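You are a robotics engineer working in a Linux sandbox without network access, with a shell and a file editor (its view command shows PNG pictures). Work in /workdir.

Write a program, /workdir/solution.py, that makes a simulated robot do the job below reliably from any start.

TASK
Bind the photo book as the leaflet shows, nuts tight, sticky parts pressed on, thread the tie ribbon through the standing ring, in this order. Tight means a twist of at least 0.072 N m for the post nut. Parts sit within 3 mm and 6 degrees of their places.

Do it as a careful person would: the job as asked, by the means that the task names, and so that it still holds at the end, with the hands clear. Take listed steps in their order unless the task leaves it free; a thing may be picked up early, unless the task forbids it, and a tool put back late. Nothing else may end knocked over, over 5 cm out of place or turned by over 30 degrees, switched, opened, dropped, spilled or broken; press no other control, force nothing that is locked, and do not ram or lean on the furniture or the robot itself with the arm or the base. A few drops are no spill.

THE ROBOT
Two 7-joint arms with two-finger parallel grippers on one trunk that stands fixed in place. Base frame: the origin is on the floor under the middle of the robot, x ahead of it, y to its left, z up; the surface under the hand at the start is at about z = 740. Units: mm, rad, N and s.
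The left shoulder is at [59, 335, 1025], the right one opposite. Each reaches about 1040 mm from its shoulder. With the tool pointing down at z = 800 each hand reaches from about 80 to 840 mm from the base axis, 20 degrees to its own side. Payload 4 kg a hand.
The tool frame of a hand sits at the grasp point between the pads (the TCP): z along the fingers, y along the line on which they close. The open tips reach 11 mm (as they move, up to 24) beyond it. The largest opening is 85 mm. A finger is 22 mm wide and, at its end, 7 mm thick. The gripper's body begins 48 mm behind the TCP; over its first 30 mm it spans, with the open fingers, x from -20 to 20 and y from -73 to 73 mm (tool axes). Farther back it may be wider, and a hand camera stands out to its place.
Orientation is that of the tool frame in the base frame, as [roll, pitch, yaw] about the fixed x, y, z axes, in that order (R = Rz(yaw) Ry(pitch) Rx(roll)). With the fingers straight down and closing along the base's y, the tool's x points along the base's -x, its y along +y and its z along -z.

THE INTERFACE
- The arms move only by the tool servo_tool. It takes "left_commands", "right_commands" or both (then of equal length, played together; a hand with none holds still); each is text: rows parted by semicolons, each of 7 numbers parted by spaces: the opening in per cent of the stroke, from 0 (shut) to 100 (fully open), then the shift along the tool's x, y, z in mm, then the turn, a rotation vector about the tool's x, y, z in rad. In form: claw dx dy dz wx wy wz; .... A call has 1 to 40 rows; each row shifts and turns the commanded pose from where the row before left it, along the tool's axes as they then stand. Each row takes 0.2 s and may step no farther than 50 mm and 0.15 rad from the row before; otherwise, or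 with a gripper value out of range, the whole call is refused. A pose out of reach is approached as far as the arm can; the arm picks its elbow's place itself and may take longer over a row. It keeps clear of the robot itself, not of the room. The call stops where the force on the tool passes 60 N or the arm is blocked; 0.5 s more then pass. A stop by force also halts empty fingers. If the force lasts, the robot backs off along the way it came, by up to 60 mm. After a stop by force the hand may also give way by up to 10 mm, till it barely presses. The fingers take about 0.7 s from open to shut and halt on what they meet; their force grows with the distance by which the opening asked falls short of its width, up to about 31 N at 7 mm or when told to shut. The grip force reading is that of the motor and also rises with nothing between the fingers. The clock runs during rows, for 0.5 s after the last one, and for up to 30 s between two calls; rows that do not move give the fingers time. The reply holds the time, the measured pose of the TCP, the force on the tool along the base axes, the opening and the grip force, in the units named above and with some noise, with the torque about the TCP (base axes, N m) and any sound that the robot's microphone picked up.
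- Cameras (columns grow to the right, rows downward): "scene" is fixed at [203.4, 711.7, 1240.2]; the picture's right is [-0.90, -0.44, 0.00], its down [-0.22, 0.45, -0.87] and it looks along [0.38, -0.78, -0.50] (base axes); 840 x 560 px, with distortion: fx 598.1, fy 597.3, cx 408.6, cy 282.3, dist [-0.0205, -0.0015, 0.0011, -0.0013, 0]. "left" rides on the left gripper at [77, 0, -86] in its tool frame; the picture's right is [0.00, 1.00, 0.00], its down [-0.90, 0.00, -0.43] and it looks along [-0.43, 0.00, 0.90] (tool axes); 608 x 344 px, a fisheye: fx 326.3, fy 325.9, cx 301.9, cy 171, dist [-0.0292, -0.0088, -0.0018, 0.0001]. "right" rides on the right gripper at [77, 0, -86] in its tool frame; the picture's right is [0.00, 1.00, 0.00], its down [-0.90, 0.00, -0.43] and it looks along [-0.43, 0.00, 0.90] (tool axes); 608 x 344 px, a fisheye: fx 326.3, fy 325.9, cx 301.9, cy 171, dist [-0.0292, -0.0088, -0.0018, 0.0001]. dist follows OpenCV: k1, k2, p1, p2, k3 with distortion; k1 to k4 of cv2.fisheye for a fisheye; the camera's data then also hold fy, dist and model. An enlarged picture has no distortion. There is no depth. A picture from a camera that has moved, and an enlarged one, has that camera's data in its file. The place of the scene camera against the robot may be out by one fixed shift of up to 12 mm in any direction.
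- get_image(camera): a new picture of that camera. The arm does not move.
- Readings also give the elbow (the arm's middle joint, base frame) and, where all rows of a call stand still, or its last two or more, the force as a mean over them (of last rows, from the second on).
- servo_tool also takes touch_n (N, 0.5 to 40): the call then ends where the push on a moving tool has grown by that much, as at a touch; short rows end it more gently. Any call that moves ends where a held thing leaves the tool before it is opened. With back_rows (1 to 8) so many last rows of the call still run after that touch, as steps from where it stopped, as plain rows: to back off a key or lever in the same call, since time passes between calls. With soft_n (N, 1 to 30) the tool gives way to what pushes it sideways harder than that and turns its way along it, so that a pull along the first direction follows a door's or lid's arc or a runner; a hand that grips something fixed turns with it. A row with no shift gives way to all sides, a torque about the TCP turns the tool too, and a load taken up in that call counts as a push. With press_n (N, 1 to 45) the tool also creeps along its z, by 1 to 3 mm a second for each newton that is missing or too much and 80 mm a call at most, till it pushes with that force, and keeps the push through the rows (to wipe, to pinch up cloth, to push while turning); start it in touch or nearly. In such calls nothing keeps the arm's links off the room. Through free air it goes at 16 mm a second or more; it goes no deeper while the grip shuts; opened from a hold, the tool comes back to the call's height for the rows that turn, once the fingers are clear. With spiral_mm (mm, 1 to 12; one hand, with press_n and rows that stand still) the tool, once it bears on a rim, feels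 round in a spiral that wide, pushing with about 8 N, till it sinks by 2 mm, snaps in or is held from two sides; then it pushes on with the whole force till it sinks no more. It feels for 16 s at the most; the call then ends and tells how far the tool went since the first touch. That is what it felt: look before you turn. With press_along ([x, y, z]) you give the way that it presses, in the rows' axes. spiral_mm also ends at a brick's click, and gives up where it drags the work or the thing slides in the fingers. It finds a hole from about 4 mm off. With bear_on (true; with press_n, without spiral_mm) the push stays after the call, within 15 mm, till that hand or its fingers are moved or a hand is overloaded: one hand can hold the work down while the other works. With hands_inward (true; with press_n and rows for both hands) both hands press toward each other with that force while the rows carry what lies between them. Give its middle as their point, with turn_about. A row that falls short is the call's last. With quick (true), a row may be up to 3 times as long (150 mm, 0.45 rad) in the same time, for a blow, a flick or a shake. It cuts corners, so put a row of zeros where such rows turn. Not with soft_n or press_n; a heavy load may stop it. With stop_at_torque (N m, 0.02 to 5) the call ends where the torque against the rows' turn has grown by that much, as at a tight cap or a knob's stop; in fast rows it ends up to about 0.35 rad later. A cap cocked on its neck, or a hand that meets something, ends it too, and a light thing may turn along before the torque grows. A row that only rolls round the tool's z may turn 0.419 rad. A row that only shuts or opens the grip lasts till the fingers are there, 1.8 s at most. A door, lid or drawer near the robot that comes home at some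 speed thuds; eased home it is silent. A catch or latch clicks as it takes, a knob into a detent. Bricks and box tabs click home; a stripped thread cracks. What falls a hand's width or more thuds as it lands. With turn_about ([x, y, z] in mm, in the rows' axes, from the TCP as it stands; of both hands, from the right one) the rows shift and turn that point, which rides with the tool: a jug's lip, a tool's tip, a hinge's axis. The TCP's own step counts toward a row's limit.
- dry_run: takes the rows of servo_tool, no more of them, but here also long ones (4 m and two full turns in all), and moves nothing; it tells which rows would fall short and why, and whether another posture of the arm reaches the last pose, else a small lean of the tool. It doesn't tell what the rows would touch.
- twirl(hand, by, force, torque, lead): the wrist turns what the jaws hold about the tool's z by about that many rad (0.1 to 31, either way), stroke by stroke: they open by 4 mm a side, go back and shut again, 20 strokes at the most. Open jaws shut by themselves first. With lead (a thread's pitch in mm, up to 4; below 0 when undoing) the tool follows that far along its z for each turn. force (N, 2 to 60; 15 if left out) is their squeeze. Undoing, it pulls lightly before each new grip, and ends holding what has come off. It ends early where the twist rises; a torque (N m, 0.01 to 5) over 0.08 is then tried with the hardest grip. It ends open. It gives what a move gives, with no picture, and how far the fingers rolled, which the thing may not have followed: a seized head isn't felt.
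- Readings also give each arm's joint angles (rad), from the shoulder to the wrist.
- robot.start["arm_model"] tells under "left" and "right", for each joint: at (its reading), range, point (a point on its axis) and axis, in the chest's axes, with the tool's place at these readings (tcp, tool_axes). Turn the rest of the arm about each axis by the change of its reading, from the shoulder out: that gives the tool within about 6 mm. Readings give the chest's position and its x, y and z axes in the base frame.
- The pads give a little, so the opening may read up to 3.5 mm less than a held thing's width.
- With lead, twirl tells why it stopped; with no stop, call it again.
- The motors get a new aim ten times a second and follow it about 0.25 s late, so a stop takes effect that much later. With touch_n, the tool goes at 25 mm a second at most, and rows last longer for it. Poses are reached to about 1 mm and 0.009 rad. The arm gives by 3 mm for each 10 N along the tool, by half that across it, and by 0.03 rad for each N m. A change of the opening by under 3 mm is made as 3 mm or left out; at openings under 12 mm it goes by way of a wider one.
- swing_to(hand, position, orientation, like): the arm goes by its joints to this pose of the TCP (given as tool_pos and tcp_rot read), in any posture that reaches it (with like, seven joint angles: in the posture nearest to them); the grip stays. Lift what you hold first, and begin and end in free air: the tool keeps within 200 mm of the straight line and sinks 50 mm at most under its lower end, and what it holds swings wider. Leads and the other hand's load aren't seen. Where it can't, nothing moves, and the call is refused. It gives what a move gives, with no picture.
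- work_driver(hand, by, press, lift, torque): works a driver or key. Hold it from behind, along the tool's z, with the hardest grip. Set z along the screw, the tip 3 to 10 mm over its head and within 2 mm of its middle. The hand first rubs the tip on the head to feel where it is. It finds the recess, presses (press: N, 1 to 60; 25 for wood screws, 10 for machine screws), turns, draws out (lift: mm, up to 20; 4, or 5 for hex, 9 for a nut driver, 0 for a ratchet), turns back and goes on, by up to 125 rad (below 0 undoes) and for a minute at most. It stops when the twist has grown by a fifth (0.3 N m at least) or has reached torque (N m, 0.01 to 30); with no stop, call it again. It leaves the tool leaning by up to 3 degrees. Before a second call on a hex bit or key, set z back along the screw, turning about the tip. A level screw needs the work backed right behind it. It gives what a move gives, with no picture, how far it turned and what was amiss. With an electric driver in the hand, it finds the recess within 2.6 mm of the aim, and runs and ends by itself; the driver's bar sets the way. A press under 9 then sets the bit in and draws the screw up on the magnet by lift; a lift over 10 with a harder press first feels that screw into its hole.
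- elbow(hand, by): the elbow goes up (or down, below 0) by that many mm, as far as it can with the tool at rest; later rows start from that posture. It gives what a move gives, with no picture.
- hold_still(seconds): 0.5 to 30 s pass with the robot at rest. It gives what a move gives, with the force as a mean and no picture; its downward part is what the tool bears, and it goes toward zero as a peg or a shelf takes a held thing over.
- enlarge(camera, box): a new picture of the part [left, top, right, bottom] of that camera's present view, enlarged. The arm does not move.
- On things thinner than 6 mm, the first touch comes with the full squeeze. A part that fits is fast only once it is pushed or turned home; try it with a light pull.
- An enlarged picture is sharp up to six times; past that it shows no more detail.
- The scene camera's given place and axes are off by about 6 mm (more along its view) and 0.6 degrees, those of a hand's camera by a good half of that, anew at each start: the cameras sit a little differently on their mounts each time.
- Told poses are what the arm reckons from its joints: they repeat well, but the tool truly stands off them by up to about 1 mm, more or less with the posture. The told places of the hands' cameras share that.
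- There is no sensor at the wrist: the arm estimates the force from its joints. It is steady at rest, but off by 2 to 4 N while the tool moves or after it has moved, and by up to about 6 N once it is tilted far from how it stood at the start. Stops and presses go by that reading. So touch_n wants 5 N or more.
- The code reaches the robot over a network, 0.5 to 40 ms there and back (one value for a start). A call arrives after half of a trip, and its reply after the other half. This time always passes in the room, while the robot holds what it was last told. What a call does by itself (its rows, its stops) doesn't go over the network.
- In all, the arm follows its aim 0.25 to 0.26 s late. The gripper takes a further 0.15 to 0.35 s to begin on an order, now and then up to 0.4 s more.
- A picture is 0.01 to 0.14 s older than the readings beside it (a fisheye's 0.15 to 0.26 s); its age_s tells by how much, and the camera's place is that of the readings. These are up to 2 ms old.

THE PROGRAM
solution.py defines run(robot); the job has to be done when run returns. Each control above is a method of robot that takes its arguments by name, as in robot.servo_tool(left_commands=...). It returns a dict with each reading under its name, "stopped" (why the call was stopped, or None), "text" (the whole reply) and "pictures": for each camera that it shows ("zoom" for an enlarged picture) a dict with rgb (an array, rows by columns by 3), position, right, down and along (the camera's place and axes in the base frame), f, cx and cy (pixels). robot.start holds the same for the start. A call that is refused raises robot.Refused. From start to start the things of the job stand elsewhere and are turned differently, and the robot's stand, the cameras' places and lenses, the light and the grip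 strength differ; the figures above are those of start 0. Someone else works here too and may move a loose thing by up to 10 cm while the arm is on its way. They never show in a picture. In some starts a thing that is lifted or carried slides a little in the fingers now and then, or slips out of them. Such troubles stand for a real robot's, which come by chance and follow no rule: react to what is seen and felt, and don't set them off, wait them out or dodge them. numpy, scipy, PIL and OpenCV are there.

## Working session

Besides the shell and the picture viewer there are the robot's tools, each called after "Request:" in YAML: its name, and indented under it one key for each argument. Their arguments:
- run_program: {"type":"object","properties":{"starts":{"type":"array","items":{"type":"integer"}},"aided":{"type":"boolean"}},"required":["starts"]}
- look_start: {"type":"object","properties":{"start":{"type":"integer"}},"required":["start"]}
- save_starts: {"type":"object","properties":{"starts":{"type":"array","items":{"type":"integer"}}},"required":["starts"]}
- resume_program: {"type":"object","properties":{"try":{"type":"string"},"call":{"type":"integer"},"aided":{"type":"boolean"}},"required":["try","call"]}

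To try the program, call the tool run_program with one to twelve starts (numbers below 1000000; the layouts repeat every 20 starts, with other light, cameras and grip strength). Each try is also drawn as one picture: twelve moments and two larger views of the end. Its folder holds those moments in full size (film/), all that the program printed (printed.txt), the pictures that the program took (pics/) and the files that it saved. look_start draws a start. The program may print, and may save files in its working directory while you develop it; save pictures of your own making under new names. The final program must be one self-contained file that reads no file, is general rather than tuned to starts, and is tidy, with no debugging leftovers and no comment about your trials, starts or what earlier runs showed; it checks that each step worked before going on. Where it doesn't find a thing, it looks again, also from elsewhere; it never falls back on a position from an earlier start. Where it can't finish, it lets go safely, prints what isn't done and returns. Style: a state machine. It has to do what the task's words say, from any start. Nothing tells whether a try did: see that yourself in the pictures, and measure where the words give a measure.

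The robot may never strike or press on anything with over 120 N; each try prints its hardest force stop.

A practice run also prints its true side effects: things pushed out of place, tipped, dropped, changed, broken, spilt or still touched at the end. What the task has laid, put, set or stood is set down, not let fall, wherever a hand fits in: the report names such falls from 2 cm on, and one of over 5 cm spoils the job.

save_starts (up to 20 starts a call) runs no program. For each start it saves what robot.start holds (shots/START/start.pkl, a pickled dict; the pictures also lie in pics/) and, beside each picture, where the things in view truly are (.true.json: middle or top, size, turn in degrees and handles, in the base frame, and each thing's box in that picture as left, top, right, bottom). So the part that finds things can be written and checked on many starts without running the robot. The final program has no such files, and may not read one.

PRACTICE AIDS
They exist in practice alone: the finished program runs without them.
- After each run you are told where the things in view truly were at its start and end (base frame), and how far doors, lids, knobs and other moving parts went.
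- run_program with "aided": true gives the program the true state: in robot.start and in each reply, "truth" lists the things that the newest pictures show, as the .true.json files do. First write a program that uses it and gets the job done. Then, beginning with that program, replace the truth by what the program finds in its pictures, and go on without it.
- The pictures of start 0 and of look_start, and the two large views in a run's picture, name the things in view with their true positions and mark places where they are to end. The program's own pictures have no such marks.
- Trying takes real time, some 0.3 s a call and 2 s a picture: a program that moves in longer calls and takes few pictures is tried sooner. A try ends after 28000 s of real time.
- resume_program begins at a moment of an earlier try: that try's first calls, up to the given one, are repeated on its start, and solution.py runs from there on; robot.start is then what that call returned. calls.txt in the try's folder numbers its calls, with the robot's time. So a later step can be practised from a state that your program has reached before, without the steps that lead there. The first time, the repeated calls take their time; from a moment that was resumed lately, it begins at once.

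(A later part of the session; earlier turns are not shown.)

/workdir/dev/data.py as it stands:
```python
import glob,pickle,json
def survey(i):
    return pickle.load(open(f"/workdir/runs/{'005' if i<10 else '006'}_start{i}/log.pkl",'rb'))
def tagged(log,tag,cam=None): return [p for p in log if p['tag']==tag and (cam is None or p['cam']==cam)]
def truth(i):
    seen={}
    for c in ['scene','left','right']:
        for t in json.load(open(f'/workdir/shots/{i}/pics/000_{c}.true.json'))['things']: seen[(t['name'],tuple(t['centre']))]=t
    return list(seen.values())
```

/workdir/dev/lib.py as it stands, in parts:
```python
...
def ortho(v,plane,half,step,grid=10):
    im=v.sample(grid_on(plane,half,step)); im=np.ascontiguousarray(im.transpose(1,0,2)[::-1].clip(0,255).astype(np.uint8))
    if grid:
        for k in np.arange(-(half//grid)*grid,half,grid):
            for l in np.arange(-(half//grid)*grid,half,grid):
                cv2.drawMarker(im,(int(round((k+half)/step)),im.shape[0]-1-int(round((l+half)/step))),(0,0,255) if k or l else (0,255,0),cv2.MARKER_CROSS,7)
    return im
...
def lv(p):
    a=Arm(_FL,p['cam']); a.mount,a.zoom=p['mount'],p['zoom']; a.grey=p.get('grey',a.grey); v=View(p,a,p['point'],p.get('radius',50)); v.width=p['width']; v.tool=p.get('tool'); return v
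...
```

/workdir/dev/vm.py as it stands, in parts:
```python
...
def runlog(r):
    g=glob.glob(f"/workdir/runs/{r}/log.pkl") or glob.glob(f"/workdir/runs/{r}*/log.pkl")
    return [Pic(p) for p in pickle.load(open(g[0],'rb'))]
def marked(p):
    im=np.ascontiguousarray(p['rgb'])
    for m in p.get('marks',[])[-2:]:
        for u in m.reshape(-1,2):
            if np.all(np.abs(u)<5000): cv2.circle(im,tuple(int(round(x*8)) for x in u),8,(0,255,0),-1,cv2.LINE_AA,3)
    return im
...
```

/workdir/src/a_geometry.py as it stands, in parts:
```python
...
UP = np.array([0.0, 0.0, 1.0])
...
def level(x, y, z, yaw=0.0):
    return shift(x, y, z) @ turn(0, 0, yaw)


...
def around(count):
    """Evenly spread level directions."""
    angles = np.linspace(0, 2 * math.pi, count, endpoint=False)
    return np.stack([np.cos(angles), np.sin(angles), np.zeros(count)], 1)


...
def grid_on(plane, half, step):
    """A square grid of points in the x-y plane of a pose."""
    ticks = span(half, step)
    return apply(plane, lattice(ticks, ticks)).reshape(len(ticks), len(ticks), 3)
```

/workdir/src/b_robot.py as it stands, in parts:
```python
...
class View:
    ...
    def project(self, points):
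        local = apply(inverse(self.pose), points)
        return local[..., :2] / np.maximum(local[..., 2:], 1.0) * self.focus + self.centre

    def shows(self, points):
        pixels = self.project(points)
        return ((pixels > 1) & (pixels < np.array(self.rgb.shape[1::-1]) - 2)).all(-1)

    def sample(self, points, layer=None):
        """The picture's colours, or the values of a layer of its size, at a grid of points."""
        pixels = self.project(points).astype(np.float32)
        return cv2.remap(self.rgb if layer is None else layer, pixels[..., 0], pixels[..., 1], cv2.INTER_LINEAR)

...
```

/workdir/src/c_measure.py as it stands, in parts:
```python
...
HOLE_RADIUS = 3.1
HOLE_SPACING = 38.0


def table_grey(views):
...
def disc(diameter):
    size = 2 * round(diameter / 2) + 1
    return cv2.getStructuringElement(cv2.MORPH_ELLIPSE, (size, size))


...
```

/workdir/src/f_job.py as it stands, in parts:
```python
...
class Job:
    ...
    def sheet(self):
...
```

```bash
cd /workdir; for s in 1 3 4 7; do d=runs/042_start$s; echo $s $(stat -c '%y' $d/solution.py | cut -c12-19) $(ls -tr $d/pics | head -1 | xargs -I{} stat -c '%y' $d/pics/{} | cut -c12-19) $(stat -c '%y' $d/out.txt | cut -c12-19) $(ls $d/pics | wc -l); done; awk '{print $4}' runs/042_start1/calls.txt | sort | uniq -c; sed -n '/== 23 /,/== 27 /p' runs/042_start1/out.txt | cut -c1-170
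```

```text
1 10:04:59 00:00:00 10:44:29 402
3 10:04:58 00:00:00 10:48:48 484
4 10:04:59 00:00:00 10:13:31 132
7 10:04:58 00:00:00 10:16:53 178
    198 enlarge
    832 servo_tool
    199 swing_to
      6 twirl
== 23 SQUARE call 861 t 1632.4 pic 128 laid 11 fail 0
    jaws right t 1668.9 [535.7 -68.1 820. ] F [0.1, -0.6, 0.5] w 58.0 g 17.2
    jaws right t 1671.0 [535.7 -68.1 820. ] F [0.0, -0.7, 0.3] w 72.4 g 0.0
    fit [128] measure_laid/check_laid 0.91 [536.1 -44.  818. ] rpy [ -0.1  -0.1 -90.5] | moved [ 0.1 -0.3  0.3] rpy [-0.1 -0.1 -0.4]
    off [0.1 0.7 0.3] rpy [-0.1 -0.1 -0.4]
== 24 SET_NUT call 880 t 1678.4 pic 129 laid 11 fail 0
    body [129, 130, 131] measure_nut/inspect 0.99 [ 407.5 -124.4  751.5] rpy [ 2.1 -0.8 -2.6] tilt 2 0.7s
    body [129, 130, 131] measure_nut/inspect 0.99 [ 407.5 -124.5  751.5] rpy [ 0.8 -1.2 -3.4] tilt 1 0.5s
    jaws right t 1723.2 [ 407.4 -124.4  778.2] F [-0.5, -0.4, 0.9] w 14.8 g 20.3
    fit [133] regauge/onto_posts 1.00 [554.6 -28.4 833.5] rpy [ -0.   -0.1 -90.1] | moved [0.4 0.1 0.1] rpy [-0.  -0.1  0. ]
    fit [133] measure_posts/onto_posts 0.69 [535.4 -44.2 789.7] rpy [ -0.    0.  -90.2] | moved [-0.2  0.   0. ] rpy [-0.  0. -0.]
    STOP play/go/lower/onto_posts touch [554.5, 0.1, 851.6] [0.1, -0.6, 0.7]
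== 25 TIGHTEN_NUT call 912 t 1734.9 pic 134 laid 11 fail 0
    twirl 7.505 [554.4, -0.2, 850.9] [-0.5, -0.6, 1.0] [0.29, -0.08, 0.07] 22.8
    twirl 7.505 [554.7, -0.2, 850.7] [-0.4, -1.3, 0.5] [0.26, -0.1, -0.03] 22.8
    twirl 7.505 [553.4, -2.4, 848.7] [-0.6, -0.5, 1.4] [0.17, -0.15, -0.05] 22.4
    twirl 7.505 [554.3, -0.7, 848.6] [0.4, 0.3, 0.3] [0.11, 0.04, -0.06] 22.4
    twirl 7.505 [553.3, -0.6, 848.3] [0.0, -1.0, 0.4] [0.29, -0.08, 0.06] 22.4
    STOP tighten_nut the twist at the wrist rose to the torque asked for [553.8, -0.6, 846.5] [0.3, -1.1, -0.6]
    twirl 0.035 [553.8, -0.6, 846.5] [0.3, -1.1, -0.6] [0.29, -0.02, 0.0] 22.4
    body [134, 135, 136] measure_nut/inspect 0.55 [550.8  -4.9 829.4] rpy [ 99.3  -1.1 149.9] tilt 99 0.6s
== 26 SET_NUT call 937 t 1962.7 pic 137 laid 11 fail 0
While setting the nuts on the posts: the right arm finds no place to look from.
    jaws right t 2096.0 [ 354.  -258.6  845.6] F [0.4, 0.4, 1.3] w 85.2 g 0.1
== 27 SET_NUT call 1004 t 2097.8 pic 151 laid 11 fail 1
```

```bash
cd /workdir; cat dev/vm.py; sed -n '/== 4 /,/== 9 /p' runs/042_start1/out.txt | grep -v "^    body.*0.[0-9]s$" | cut -c1-150; sed -n '/== 4 /,/== 9 /p' runs/042_start1/out.txt | grep body | cut -c1-120 | awk '!a[$2]++'; python dev/vm.py 042_start1 6 270 29 32 34 37 41 47 50 134 135 136 && cp tmp/a.png tmp/b.png
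```

```text
"""vm.py RUN cols size idx|tag ... : pictures of a run's log with their fitted marks"""
import sys,glob,pickle; sys.path.insert(0,'/workdir/dev')
import numpy as np, cv2
from view import sheet
class Pic(dict):
    def __missing__(s,k):
        if k!='rgb': raise KeyError(k)
        return np.ascontiguousarray(cv2.imdecode(s['jpg'],1)[...,::-1])
def runlog(r):
    g=glob.glob(f"/workdir/runs/{r}/log.pkl") or glob.glob(f"/workdir/runs/{r}*/log.pkl")
    return [Pic(p) for p in pickle.load(open(g[0],'rb'))]
def marked(p):
    im=np.ascontiguousarray(p['rgb'])
    for m in p.get('marks',[])[-2:]:
        for u in m.reshape(-1,2):
            if np.all(np.abs(u)<5000): cv2.circle(im,tuple(int(round(x*8)) for x in u),8,(0,255,0),-1,cv2.LINE_AA,3)
    return im
if __name__=="__main__":
    ims=[];lab=[]
    for r in sys.argv[1].split(','):
        L=runlog(r); ids=[]
        for a in sys.argv[4:]:
            if ':' in a: ids+=list(range(len(L)))[slice(*[int(x) if x else None for x in a.split(':')])]
            elif a.lstrip('-').isdigit(): ids.append(int(a)%len(L))
            else: ids+=[i for i,p in enumerate(L) if a in (p['tag'],p.get('state'))]
        for i in ids: ims.append(marked(L[i])); lab.append(f"{r} {i} {L[i]['tag']}")
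    sheet(ims,'/workdir/tmp/a.png',int(sys.argv[2]),int(sys.argv[3]),lab)
== 4 PARK_NUT call 161 t 283.9 pic 28 laid 0 fail 0
    STOP play/go/take/upend touch [409.4, -290.4, 777.7] [-0.2, -1.1, 1.4]
While laying out the nuts: the fingers meet something beside the nut.
    jaws right t 343.7 [ 409.5 -290.3  777.7] F [0.1, -1.0, 0.6] w 32.8 g 0.1
== 5 PARK_NUT call 189 t 345.4 pic 33 laid 0 fail 1
    STOP play/go/take/upend touch [408.6, -290.9, 777.9] [-0.1, -1.2, 1.1]
While laying out the nuts: the fingers meet something beside the nut.
    jaws right t 399.6 [ 408.6 -290.9  777.9] F [0.2, -1.3, 0.4] w 32.5 g 0.1
== 6 PARK_NUT call 217 t 401.3 pic 38 laid 0 fail 2
    jaws right t 450.9 [ 407.8 -290.1  771.4] F [0.4, -1.0, 0.9] w 14.8 g 20.0
    STOP play/go/lower/set_down touch [407.2, -125.1, 777.5] [-0.9, -0.3, 2.1]
    jaws right t 473.6 [ 407.2 -125.1  777.5] F [-0.4, -0.3, 1.8] w 24.8 g 0.0
== 7 PARK_NUT call 269 t 503.6 pic 46 laid 0 fail 0
While laying out the nuts: the nut has moved.
    jaws right t 576.2 [ 393.  -432.2  806.6] F [0.1, -1.6, 0.0] w 32.8 g 0.0
== 8 PARK_NUT call 296 t 578.0 pic 51 laid 0 fail 1
    jaws right t 640.7 [ 360.2 -352.3  771.8] F [-0.4, -1.4, 0.9] w 14.8 g 19.0
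    STOP play/go/lower/set_down touch [452.7, -123.1, 778.3] [-0.7, -1.9, 0.9]
    jaws right t 657.5 [ 452.6 -123.1  778.3] F [-0.5, -1.8, 0.6] w 25.2 g 0.1
== 9 GREEN_TAG call 348 t 687.5 pic 59 laid 0 fail 0
    body [29, 30, 31] measure_nut/inspect 0.98 [ 407.1 -290.7  745.9] rpy [  5.   -3.7 121.9] tilt 6 0.6s
    body [34, 35, 36] measure_nut/inspect 0.97 [ 407.8 -290.5  746. ] rpy [ 2.5 -1.6 32.9] tilt 3 0.7s
    body [39, 40, 41] measure_nut/inspect 0.97 [ 408.1 -290.6  745.6] rpy [ 0.1 -2.  -1. ] tilt 2 0.7s
    body [43, 44, 45] measure_nut/inspect 0.92 [ 407.6 -125.3  751.9] rpy [  7.7   0.2 177.9] tilt 8 0.7s
    body [47, 48, 49] measure_nut/inspect 0.94 [ 392.6 -431.9  745.7] rpy [ 2.8 -1.4 30.7] tilt 3 0.7s
    body [52, 53, 54] measure_nut/inspect 0.89 [ 358.6 -351.   745.8] rpy [ 8.6  2.6 28.1] tilt 9 0.6s
    body [56, 57, 58] measure_nut/inspect 0.88 [ 452.4 -125.1  751.7] rpy [3.1 0.4 3.1] tilt 3 0.6s
```

View /workdir/tmp/b.png

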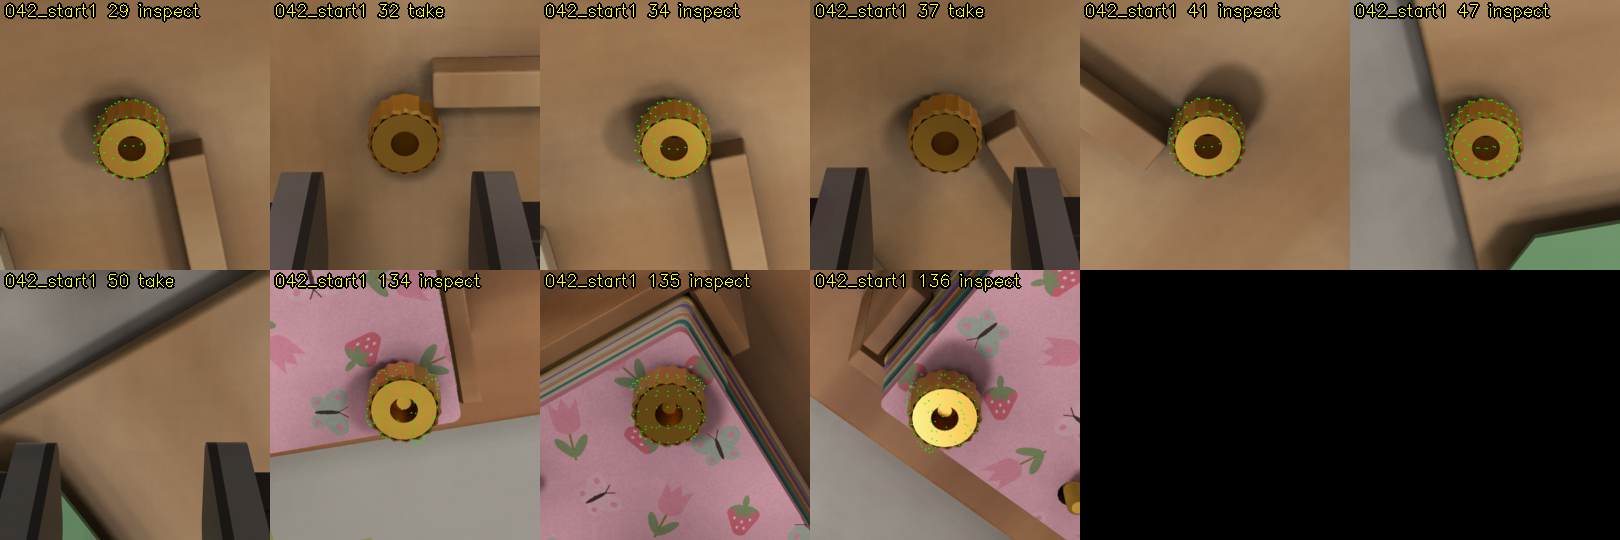

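```bash
cd /workdir; sed -n '/== 7 /,/== 8 /p' runs/042_start7/out.txt | cut -c1-150; sed -n '/== 3 /,/== 5 /p' runs/042_start4/out.txt | cut -c1-130; python - <<'P'
import sys; sys.path.insert(0,'dev')
from vm import *
ims=[];lab=[]
for r,ids in (("042_start7",(53,54)),("042_start4",(21,22,24,25)),("042_start3",(29,32,47,50))):
    L=runlog(r)
    for i in ids: ims.append(marked(L[i])); lab.append(f"{r[4:]} {i} {L[i]['tag']}")
sheet(ims,'tmp/a.png',5,320,lab)
P
```

```text
== 7 GREEN_TAG call 293 t 572.7 pic 49 laid 0 fail 0
    fit [49] measure_jig/green_tag 0.94 [585.7 -96.3 789.2] rpy [  0.   -0.  -89.5] | moved [ 0.2 -0.1 -0.8] rpy [ 0. -0. -0.]
    fit [51] measure_flat/inspect 1.00 [ 496.2 -442.3  754.6] rpy [  0.   -0.  -90.3] | moved [ 0.6 -0.2  0.6] rpy [ 0.  -0.   0.8]
    fit [52] confirm/take 1.00 [ 495.8 -442.2  754.6] rpy [ -0.   -0.  -90.3] | moved [-0.1 -0.4 -0. ] rpy [-0.  0.  0.]
    jaws right t 608.2 [ 495.6 -469.7  774.8] F [-1.3, 1.1, 0.7] w 39.9 g 19.0
    fit [53] regauge/green_tag 0.98 [ 586.8 -141.7  804.2] rpy [ -0.3  -0.1 -89.6] | moved [-0.1 -0.1 -0.1] rpy [-0.1 -0.4 -0.2]
    jaws right t 625.2 [ 586.2 -169.4  808.4] F [-1.4, -0.2, 0.1] w 45.9 g 0.0
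    fit [54] measure_laid/check_laid 1.00 [ 584.9 -143.3  788.9] rpy [  0.   -1.8 -87.4] | moved [-0.5 -0.2  0.2] rpy [ 0.  -1.8  0.8]
    off [ 1.6 -1.2  0.2] rpy [ 0.  -1.8  2.2]
While laying the green tag in the jig: the green tag does not lie right.
    jaws right t 634.3 [ 585.9 -174.   879.2] F [0.5, 0.0, 0.8] w 85.2 g 0.0
== 8 GREEN_TAG call 337 t 636.0 pic 55 laid 0 fail 1
== 3 PARK_RING call 107 t 202.2 pic 20 laid 0 fail 0
    body [21, 22, 23] measure_ring/inspect 0.88 [ 581.6 -342.6  745.9] rpy [  1.2  -0.2 171.1] tilt 1 0.9s
    jaws right t 246.5 [ 581.7 -342.   778.2] F [0.1, 1.4, 0.4] w 2.0 g 19.6
    STOP play/go/lower/set_down touch [482.0, -86.8, 784.1] [-0.1, -0.1, 2.0]
    jaws right t 262.0 [482.  -86.8 784.1] F [0.0, -0.2, 0.9] w 16.0 g 0.1
    body [25, 26, 27] measure_ring/inspect 0.47 [478.8 -85.4 752.9] rpy [ 44.    1.  -82.2] tilt 44 0.6s
While laying out the standing ring: the standing ring does not stand.
    jaws right t 294.3 [487.5 -94.4 848.1] F [0.4, -0.5, 0.7] w 85.1 g 0.2
== 4 PARK_RING call 162 t 296.0 pic 28 laid 0 fail 1
    body [28, 29, 30] measure_ring/inspect 0.47 [478.7 -85.2 752.5] rpy [ 44.7   1.1 -81.1] tilt 45 0.7s
    body [34, 35, 36] measure_ring/inspect 0.44 [478.9 -85.2 753.1] rpy [ 44.7   1.  -81.9] tilt 45 1.1s
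While laying out the standing ring: the right arm finds no place to look from.
    jaws right t 423.2 [ 575.7 -418.7 1016.1] F [-0.3, -1.1, -0.2] w 85.1 g 0.2
== 5 PARK_RING call 216 t 424.9 pic 39 laid 0 fail 2
```

View /workdir/tmp/a.png

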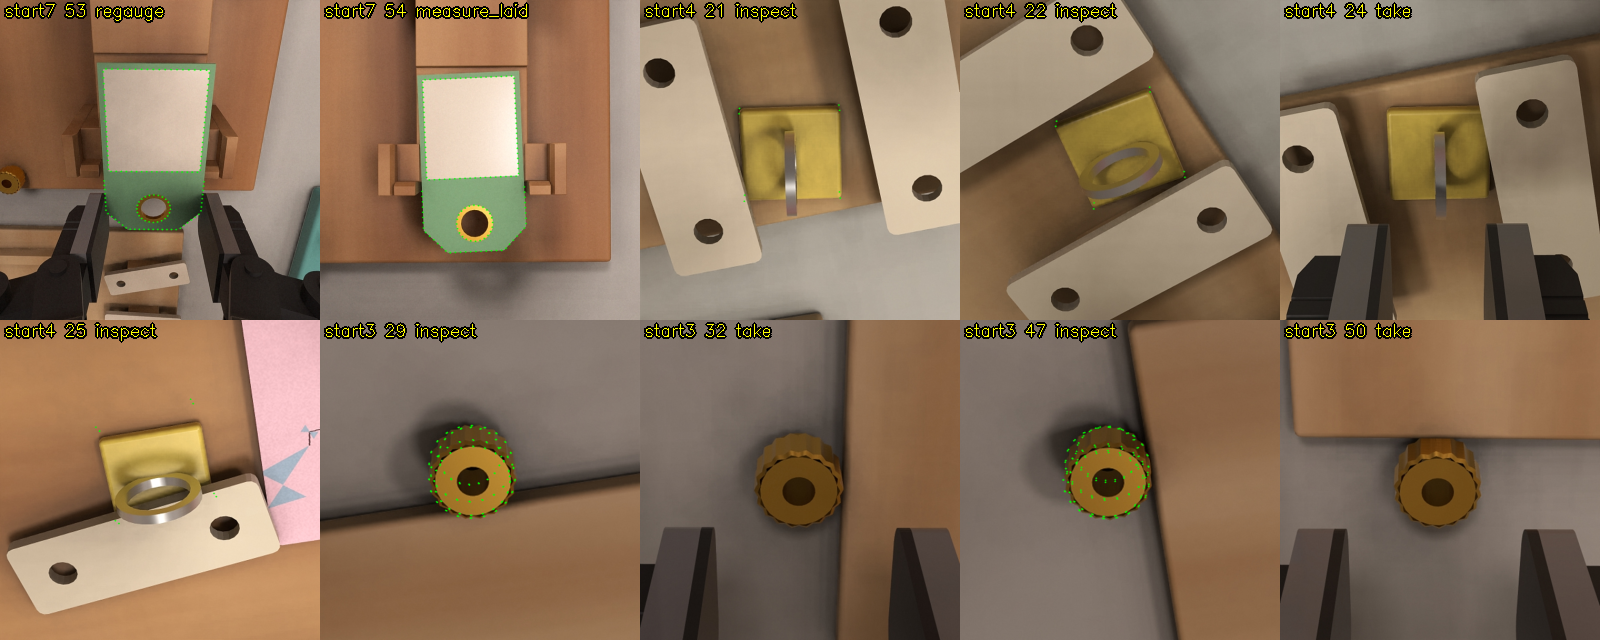

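```bash
cd /workdir; python - <<'P'
s=open('src/c_measure.py').read()
s+='''
def brinks(views, middle, half, heights):
    """Points around a place at which all views show the same level edge: those of the things there."""
    pictures = [np.log(cv2.GaussianBlur(view.rgb, (0, 0), 1.2) + 20) for view in views]
    found = []
    for z in heights:
        points = grid_on(level(*middle[:2], z), half, 0.5)
        strength = np.inf
        for view, picture in zip(views, pictures):
            flat = view.sample(points, picture)
            along, across = (cv2.Sobel(flat, cv2.CV_32F, *order, scale=1 / 8) for order in ((0, 1), (1, 0)))
            slopes = [cv2.transform(abs(along * x + across * y), np.ones((1, 3))) for x, y, _ in around(12)[:6].astype(np.float32)]
            slopes = np.array(slopes) * view.shows(points)
            strength = np.minimum(strength, slopes * (slopes > 0.8 * slopes.max(0)))
        found.append(points[strength.max(0) > BRINK_CONTRAST])
    return np.concatenate(found)

'''
s=s.replace("HOLE_SPACING = 38.0\n","HOLE_SPACING = 38.0\nBRINK_CONTRAST = 0.1\n")
open('src/c_measure.py','w').write(s)
P
cat > tmp/t2.py <<'P'
exec(open('/workdir/dev/lib.py').read())
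BRINK_CONTRAST=float(sys.argv[1])
ims=[];lab=[]
for r,i in (("042_start1",29),("042_start4",21),("042_start3",29),("039_start5",1),("042_start1",47)):
    L=runlog(r); vs=[lv(p) for p in L[i:i+3]]; c=vs[0].middle; t=time.time()
    P=brinks(vs,c,30,np.arange(738,790,1.0)); print(r,len(P),time.time()-t, np.histogram(P[:,2],np.arange(737.5,790,2))[0])
    im=np.zeros((121,121,3),np.uint8)
    for p in P[np.argsort(P[:,2])]:
        im[int(round(60-(p[1]-c[1])*2)),int(round(60+(p[0]-c[0])*2))]=cv2.applyColorMap(np.uint8([[np.clip((p[2]-736)*7,0,255)]]),cv2.COLORMAP_JET)[0,0,::-1]
    ims.append(cv2.resize(im,(363,363),interpolation=0)); lab.append(r)
    ims.append(ortho(vs[0],level(c[0],c[1],754),30,.2,0)); lab.append('')
sheet(ims[::2]+ims[1::2],'tmp/a.png',5,300,lab[::2]+lab[1::2])
P
python tmp/t2.py 0.1
```

```text
042_start1 5314 0.5418925285339355 [158 199 225 477 824 691 544 569 527 620 251  39  98  22  24  12   5   0   1   5  12   2   0   0   4   5]
042_start4 14430 0.6689000129699707 [ 402  418  524  954 1249 1227  985  929 1488 1847  775  630  313  199  115  159  356  406  209  239  311  190  170  188   44  103]
042_start3 8018 0.5536055564880371 [ 446 1067 1336 1133 1331  990  595  608  165   79   58   17   26    7    3    4    4    5    7   17   30   27   25   14   18    6]
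039_start5 18363 0.412874698638916 [ 607  775  870  875 1135 1016 1127 1464 1895 2512 1520  984  728  461  445  433  430  316  199  159  110   98   60   68   54   22]
042_start1 11081 0.45169973373413086 [ 913 1221 1398 1568 1608 1074  613  478  473  711  336  102  136   96   92   43   22   46   28   25   27   11   14   27   13    6]
```

View /workdir/tmp/a.png

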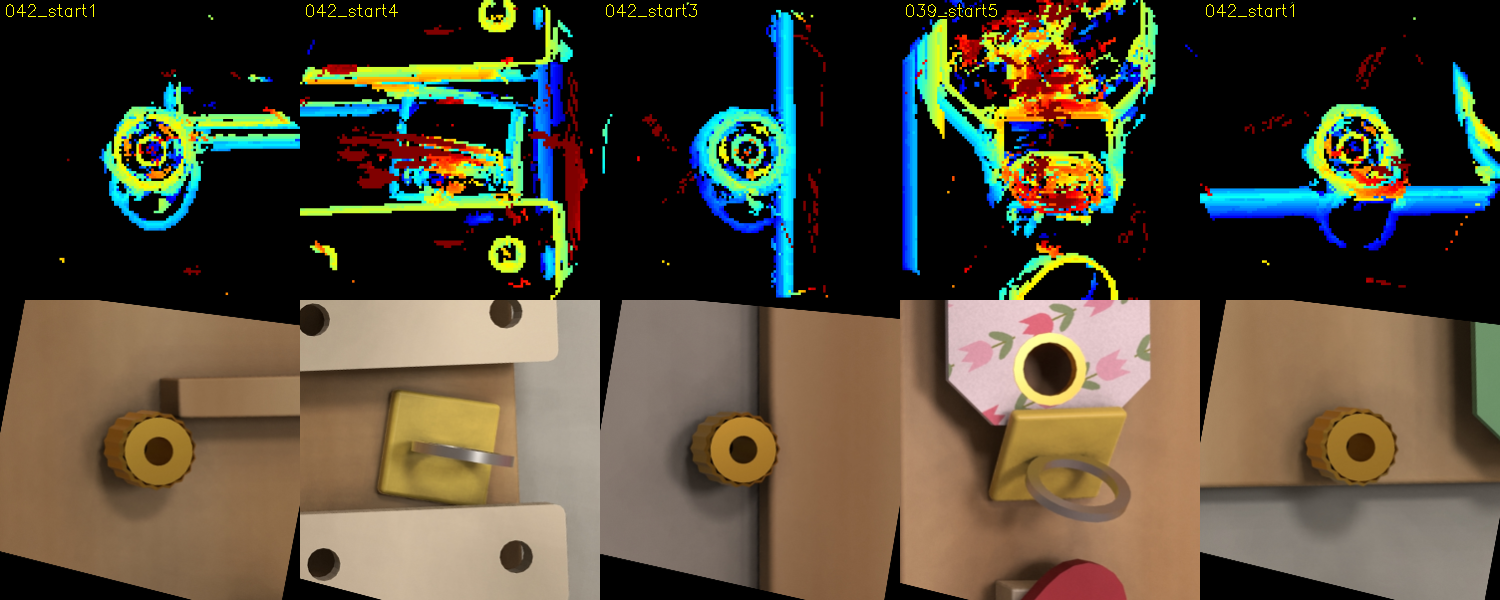

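```bash
cd /workdir; python - <<'P'
s=open('src/c_measure.py').read()
s=s[:s.index("def brinks(")]+'''def brinks(views, middle, half, heights):
    """Points around a place at which all views show the same edge: the brinks of the things there."""
    pictures = [np.log(cv2.GaussianBlur(view.rgb, (0, 0), 1.2) + 20) for view in views]
    ground, likeness = grid_on(level(*middle[:2], 0), half, 0.5), []

    def product(a, b):
        return cv2.GaussianBlur(np.einsum("ijk,ijk->ij", a, b), (0, 0), 1.5)

    for z in heights:
        flats = [view.sample(ground + z * UP, picture) for view, picture in zip(views, pictures)]
        slopes = [np.dstack([cv2.Sobel(flat, cv2.CV_32F, *order, scale=1 / 8) for order in ((0, 1), (1, 0))]) for flat in flats]
        sizes = [np.sqrt(product(slope, slope)) for slope in slopes]
        alike = np.min([product(slopes[a], slopes[b]) / (sizes[a] * sizes[b] + BRINK_CONTRAST ** 2)
                        for a, b in itertools.combinations(range(len(views)), 2)], 0)
        likeness.append(alike * np.all([view.shows(ground + z * UP, 12) for view in views], 0))
    likeness = np.array(likeness)
    best = (likeness > 0.55) & (likeness == likeness.max(0)) & (likeness > 0.85 * cv2.dilate(likeness.max(0), disc(4)))
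    levels, rows, columns = np.nonzero(best)
    return ground[rows, columns] + np.outer(heights[levels], UP)

'''
open('src/c_measure.py','w').write(s)
s=open('src/b_robot.py').read()
s=s.replace('''    def shows(self, points):
        pixels = self.project(points)
        return ((pixels > 1) & (pixels < np.array(self.rgb.shape[1::-1]) - 2)).all(-1)''','''    def shows(self, points, margin=2):
        pixels = self.project(points)
        return ((pixels > margin) & (pixels < np.array(self.rgb.shape[1::-1]) - margin)).all(-1)''')
open('src/b_robot.py','w').write(s)
P
sed -i 's/sheet(ims\[::2\]+ims\[1::2\].*/sheet(ims[::2],"tmp\/a.png",5,300,lab[::2])/' tmp/t2.py; python tmp/t2.py 0.03
```

```text
042_start1 659 0.516554594039917 [  0   0   6  33 304   8  14  28 140 125   0   1   0   0   0   0   0   0   0   0   0   0   0   0   0   0]
042_start4 2534 0.5554587841033936 [  46  129   60  189  116  377    2   38  210 1288    0    0    0    0    0    2   16   30   19    2    1    0    0    0    0    9]
042_start3 1212 0.5297808647155762 [  5 127 165 211 405  58  15 223   0   0   0   3   0   0   0   0   0   0   0   0   0   0   0   0   0   0]
039_start5 1509 0.619549036026001 [   1    0    8   35  115   36    6   23   40 1163   35   47    0    0    0    0    0    0    0    0    0    0    0    0    0    0]
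042_start1 1068 0.6409218311309814 [ 84 361  95 158 160   7  21   7  62  97   3   0   0   0   0   5   1   0   0   0   0   7   0   0   0   0]
```

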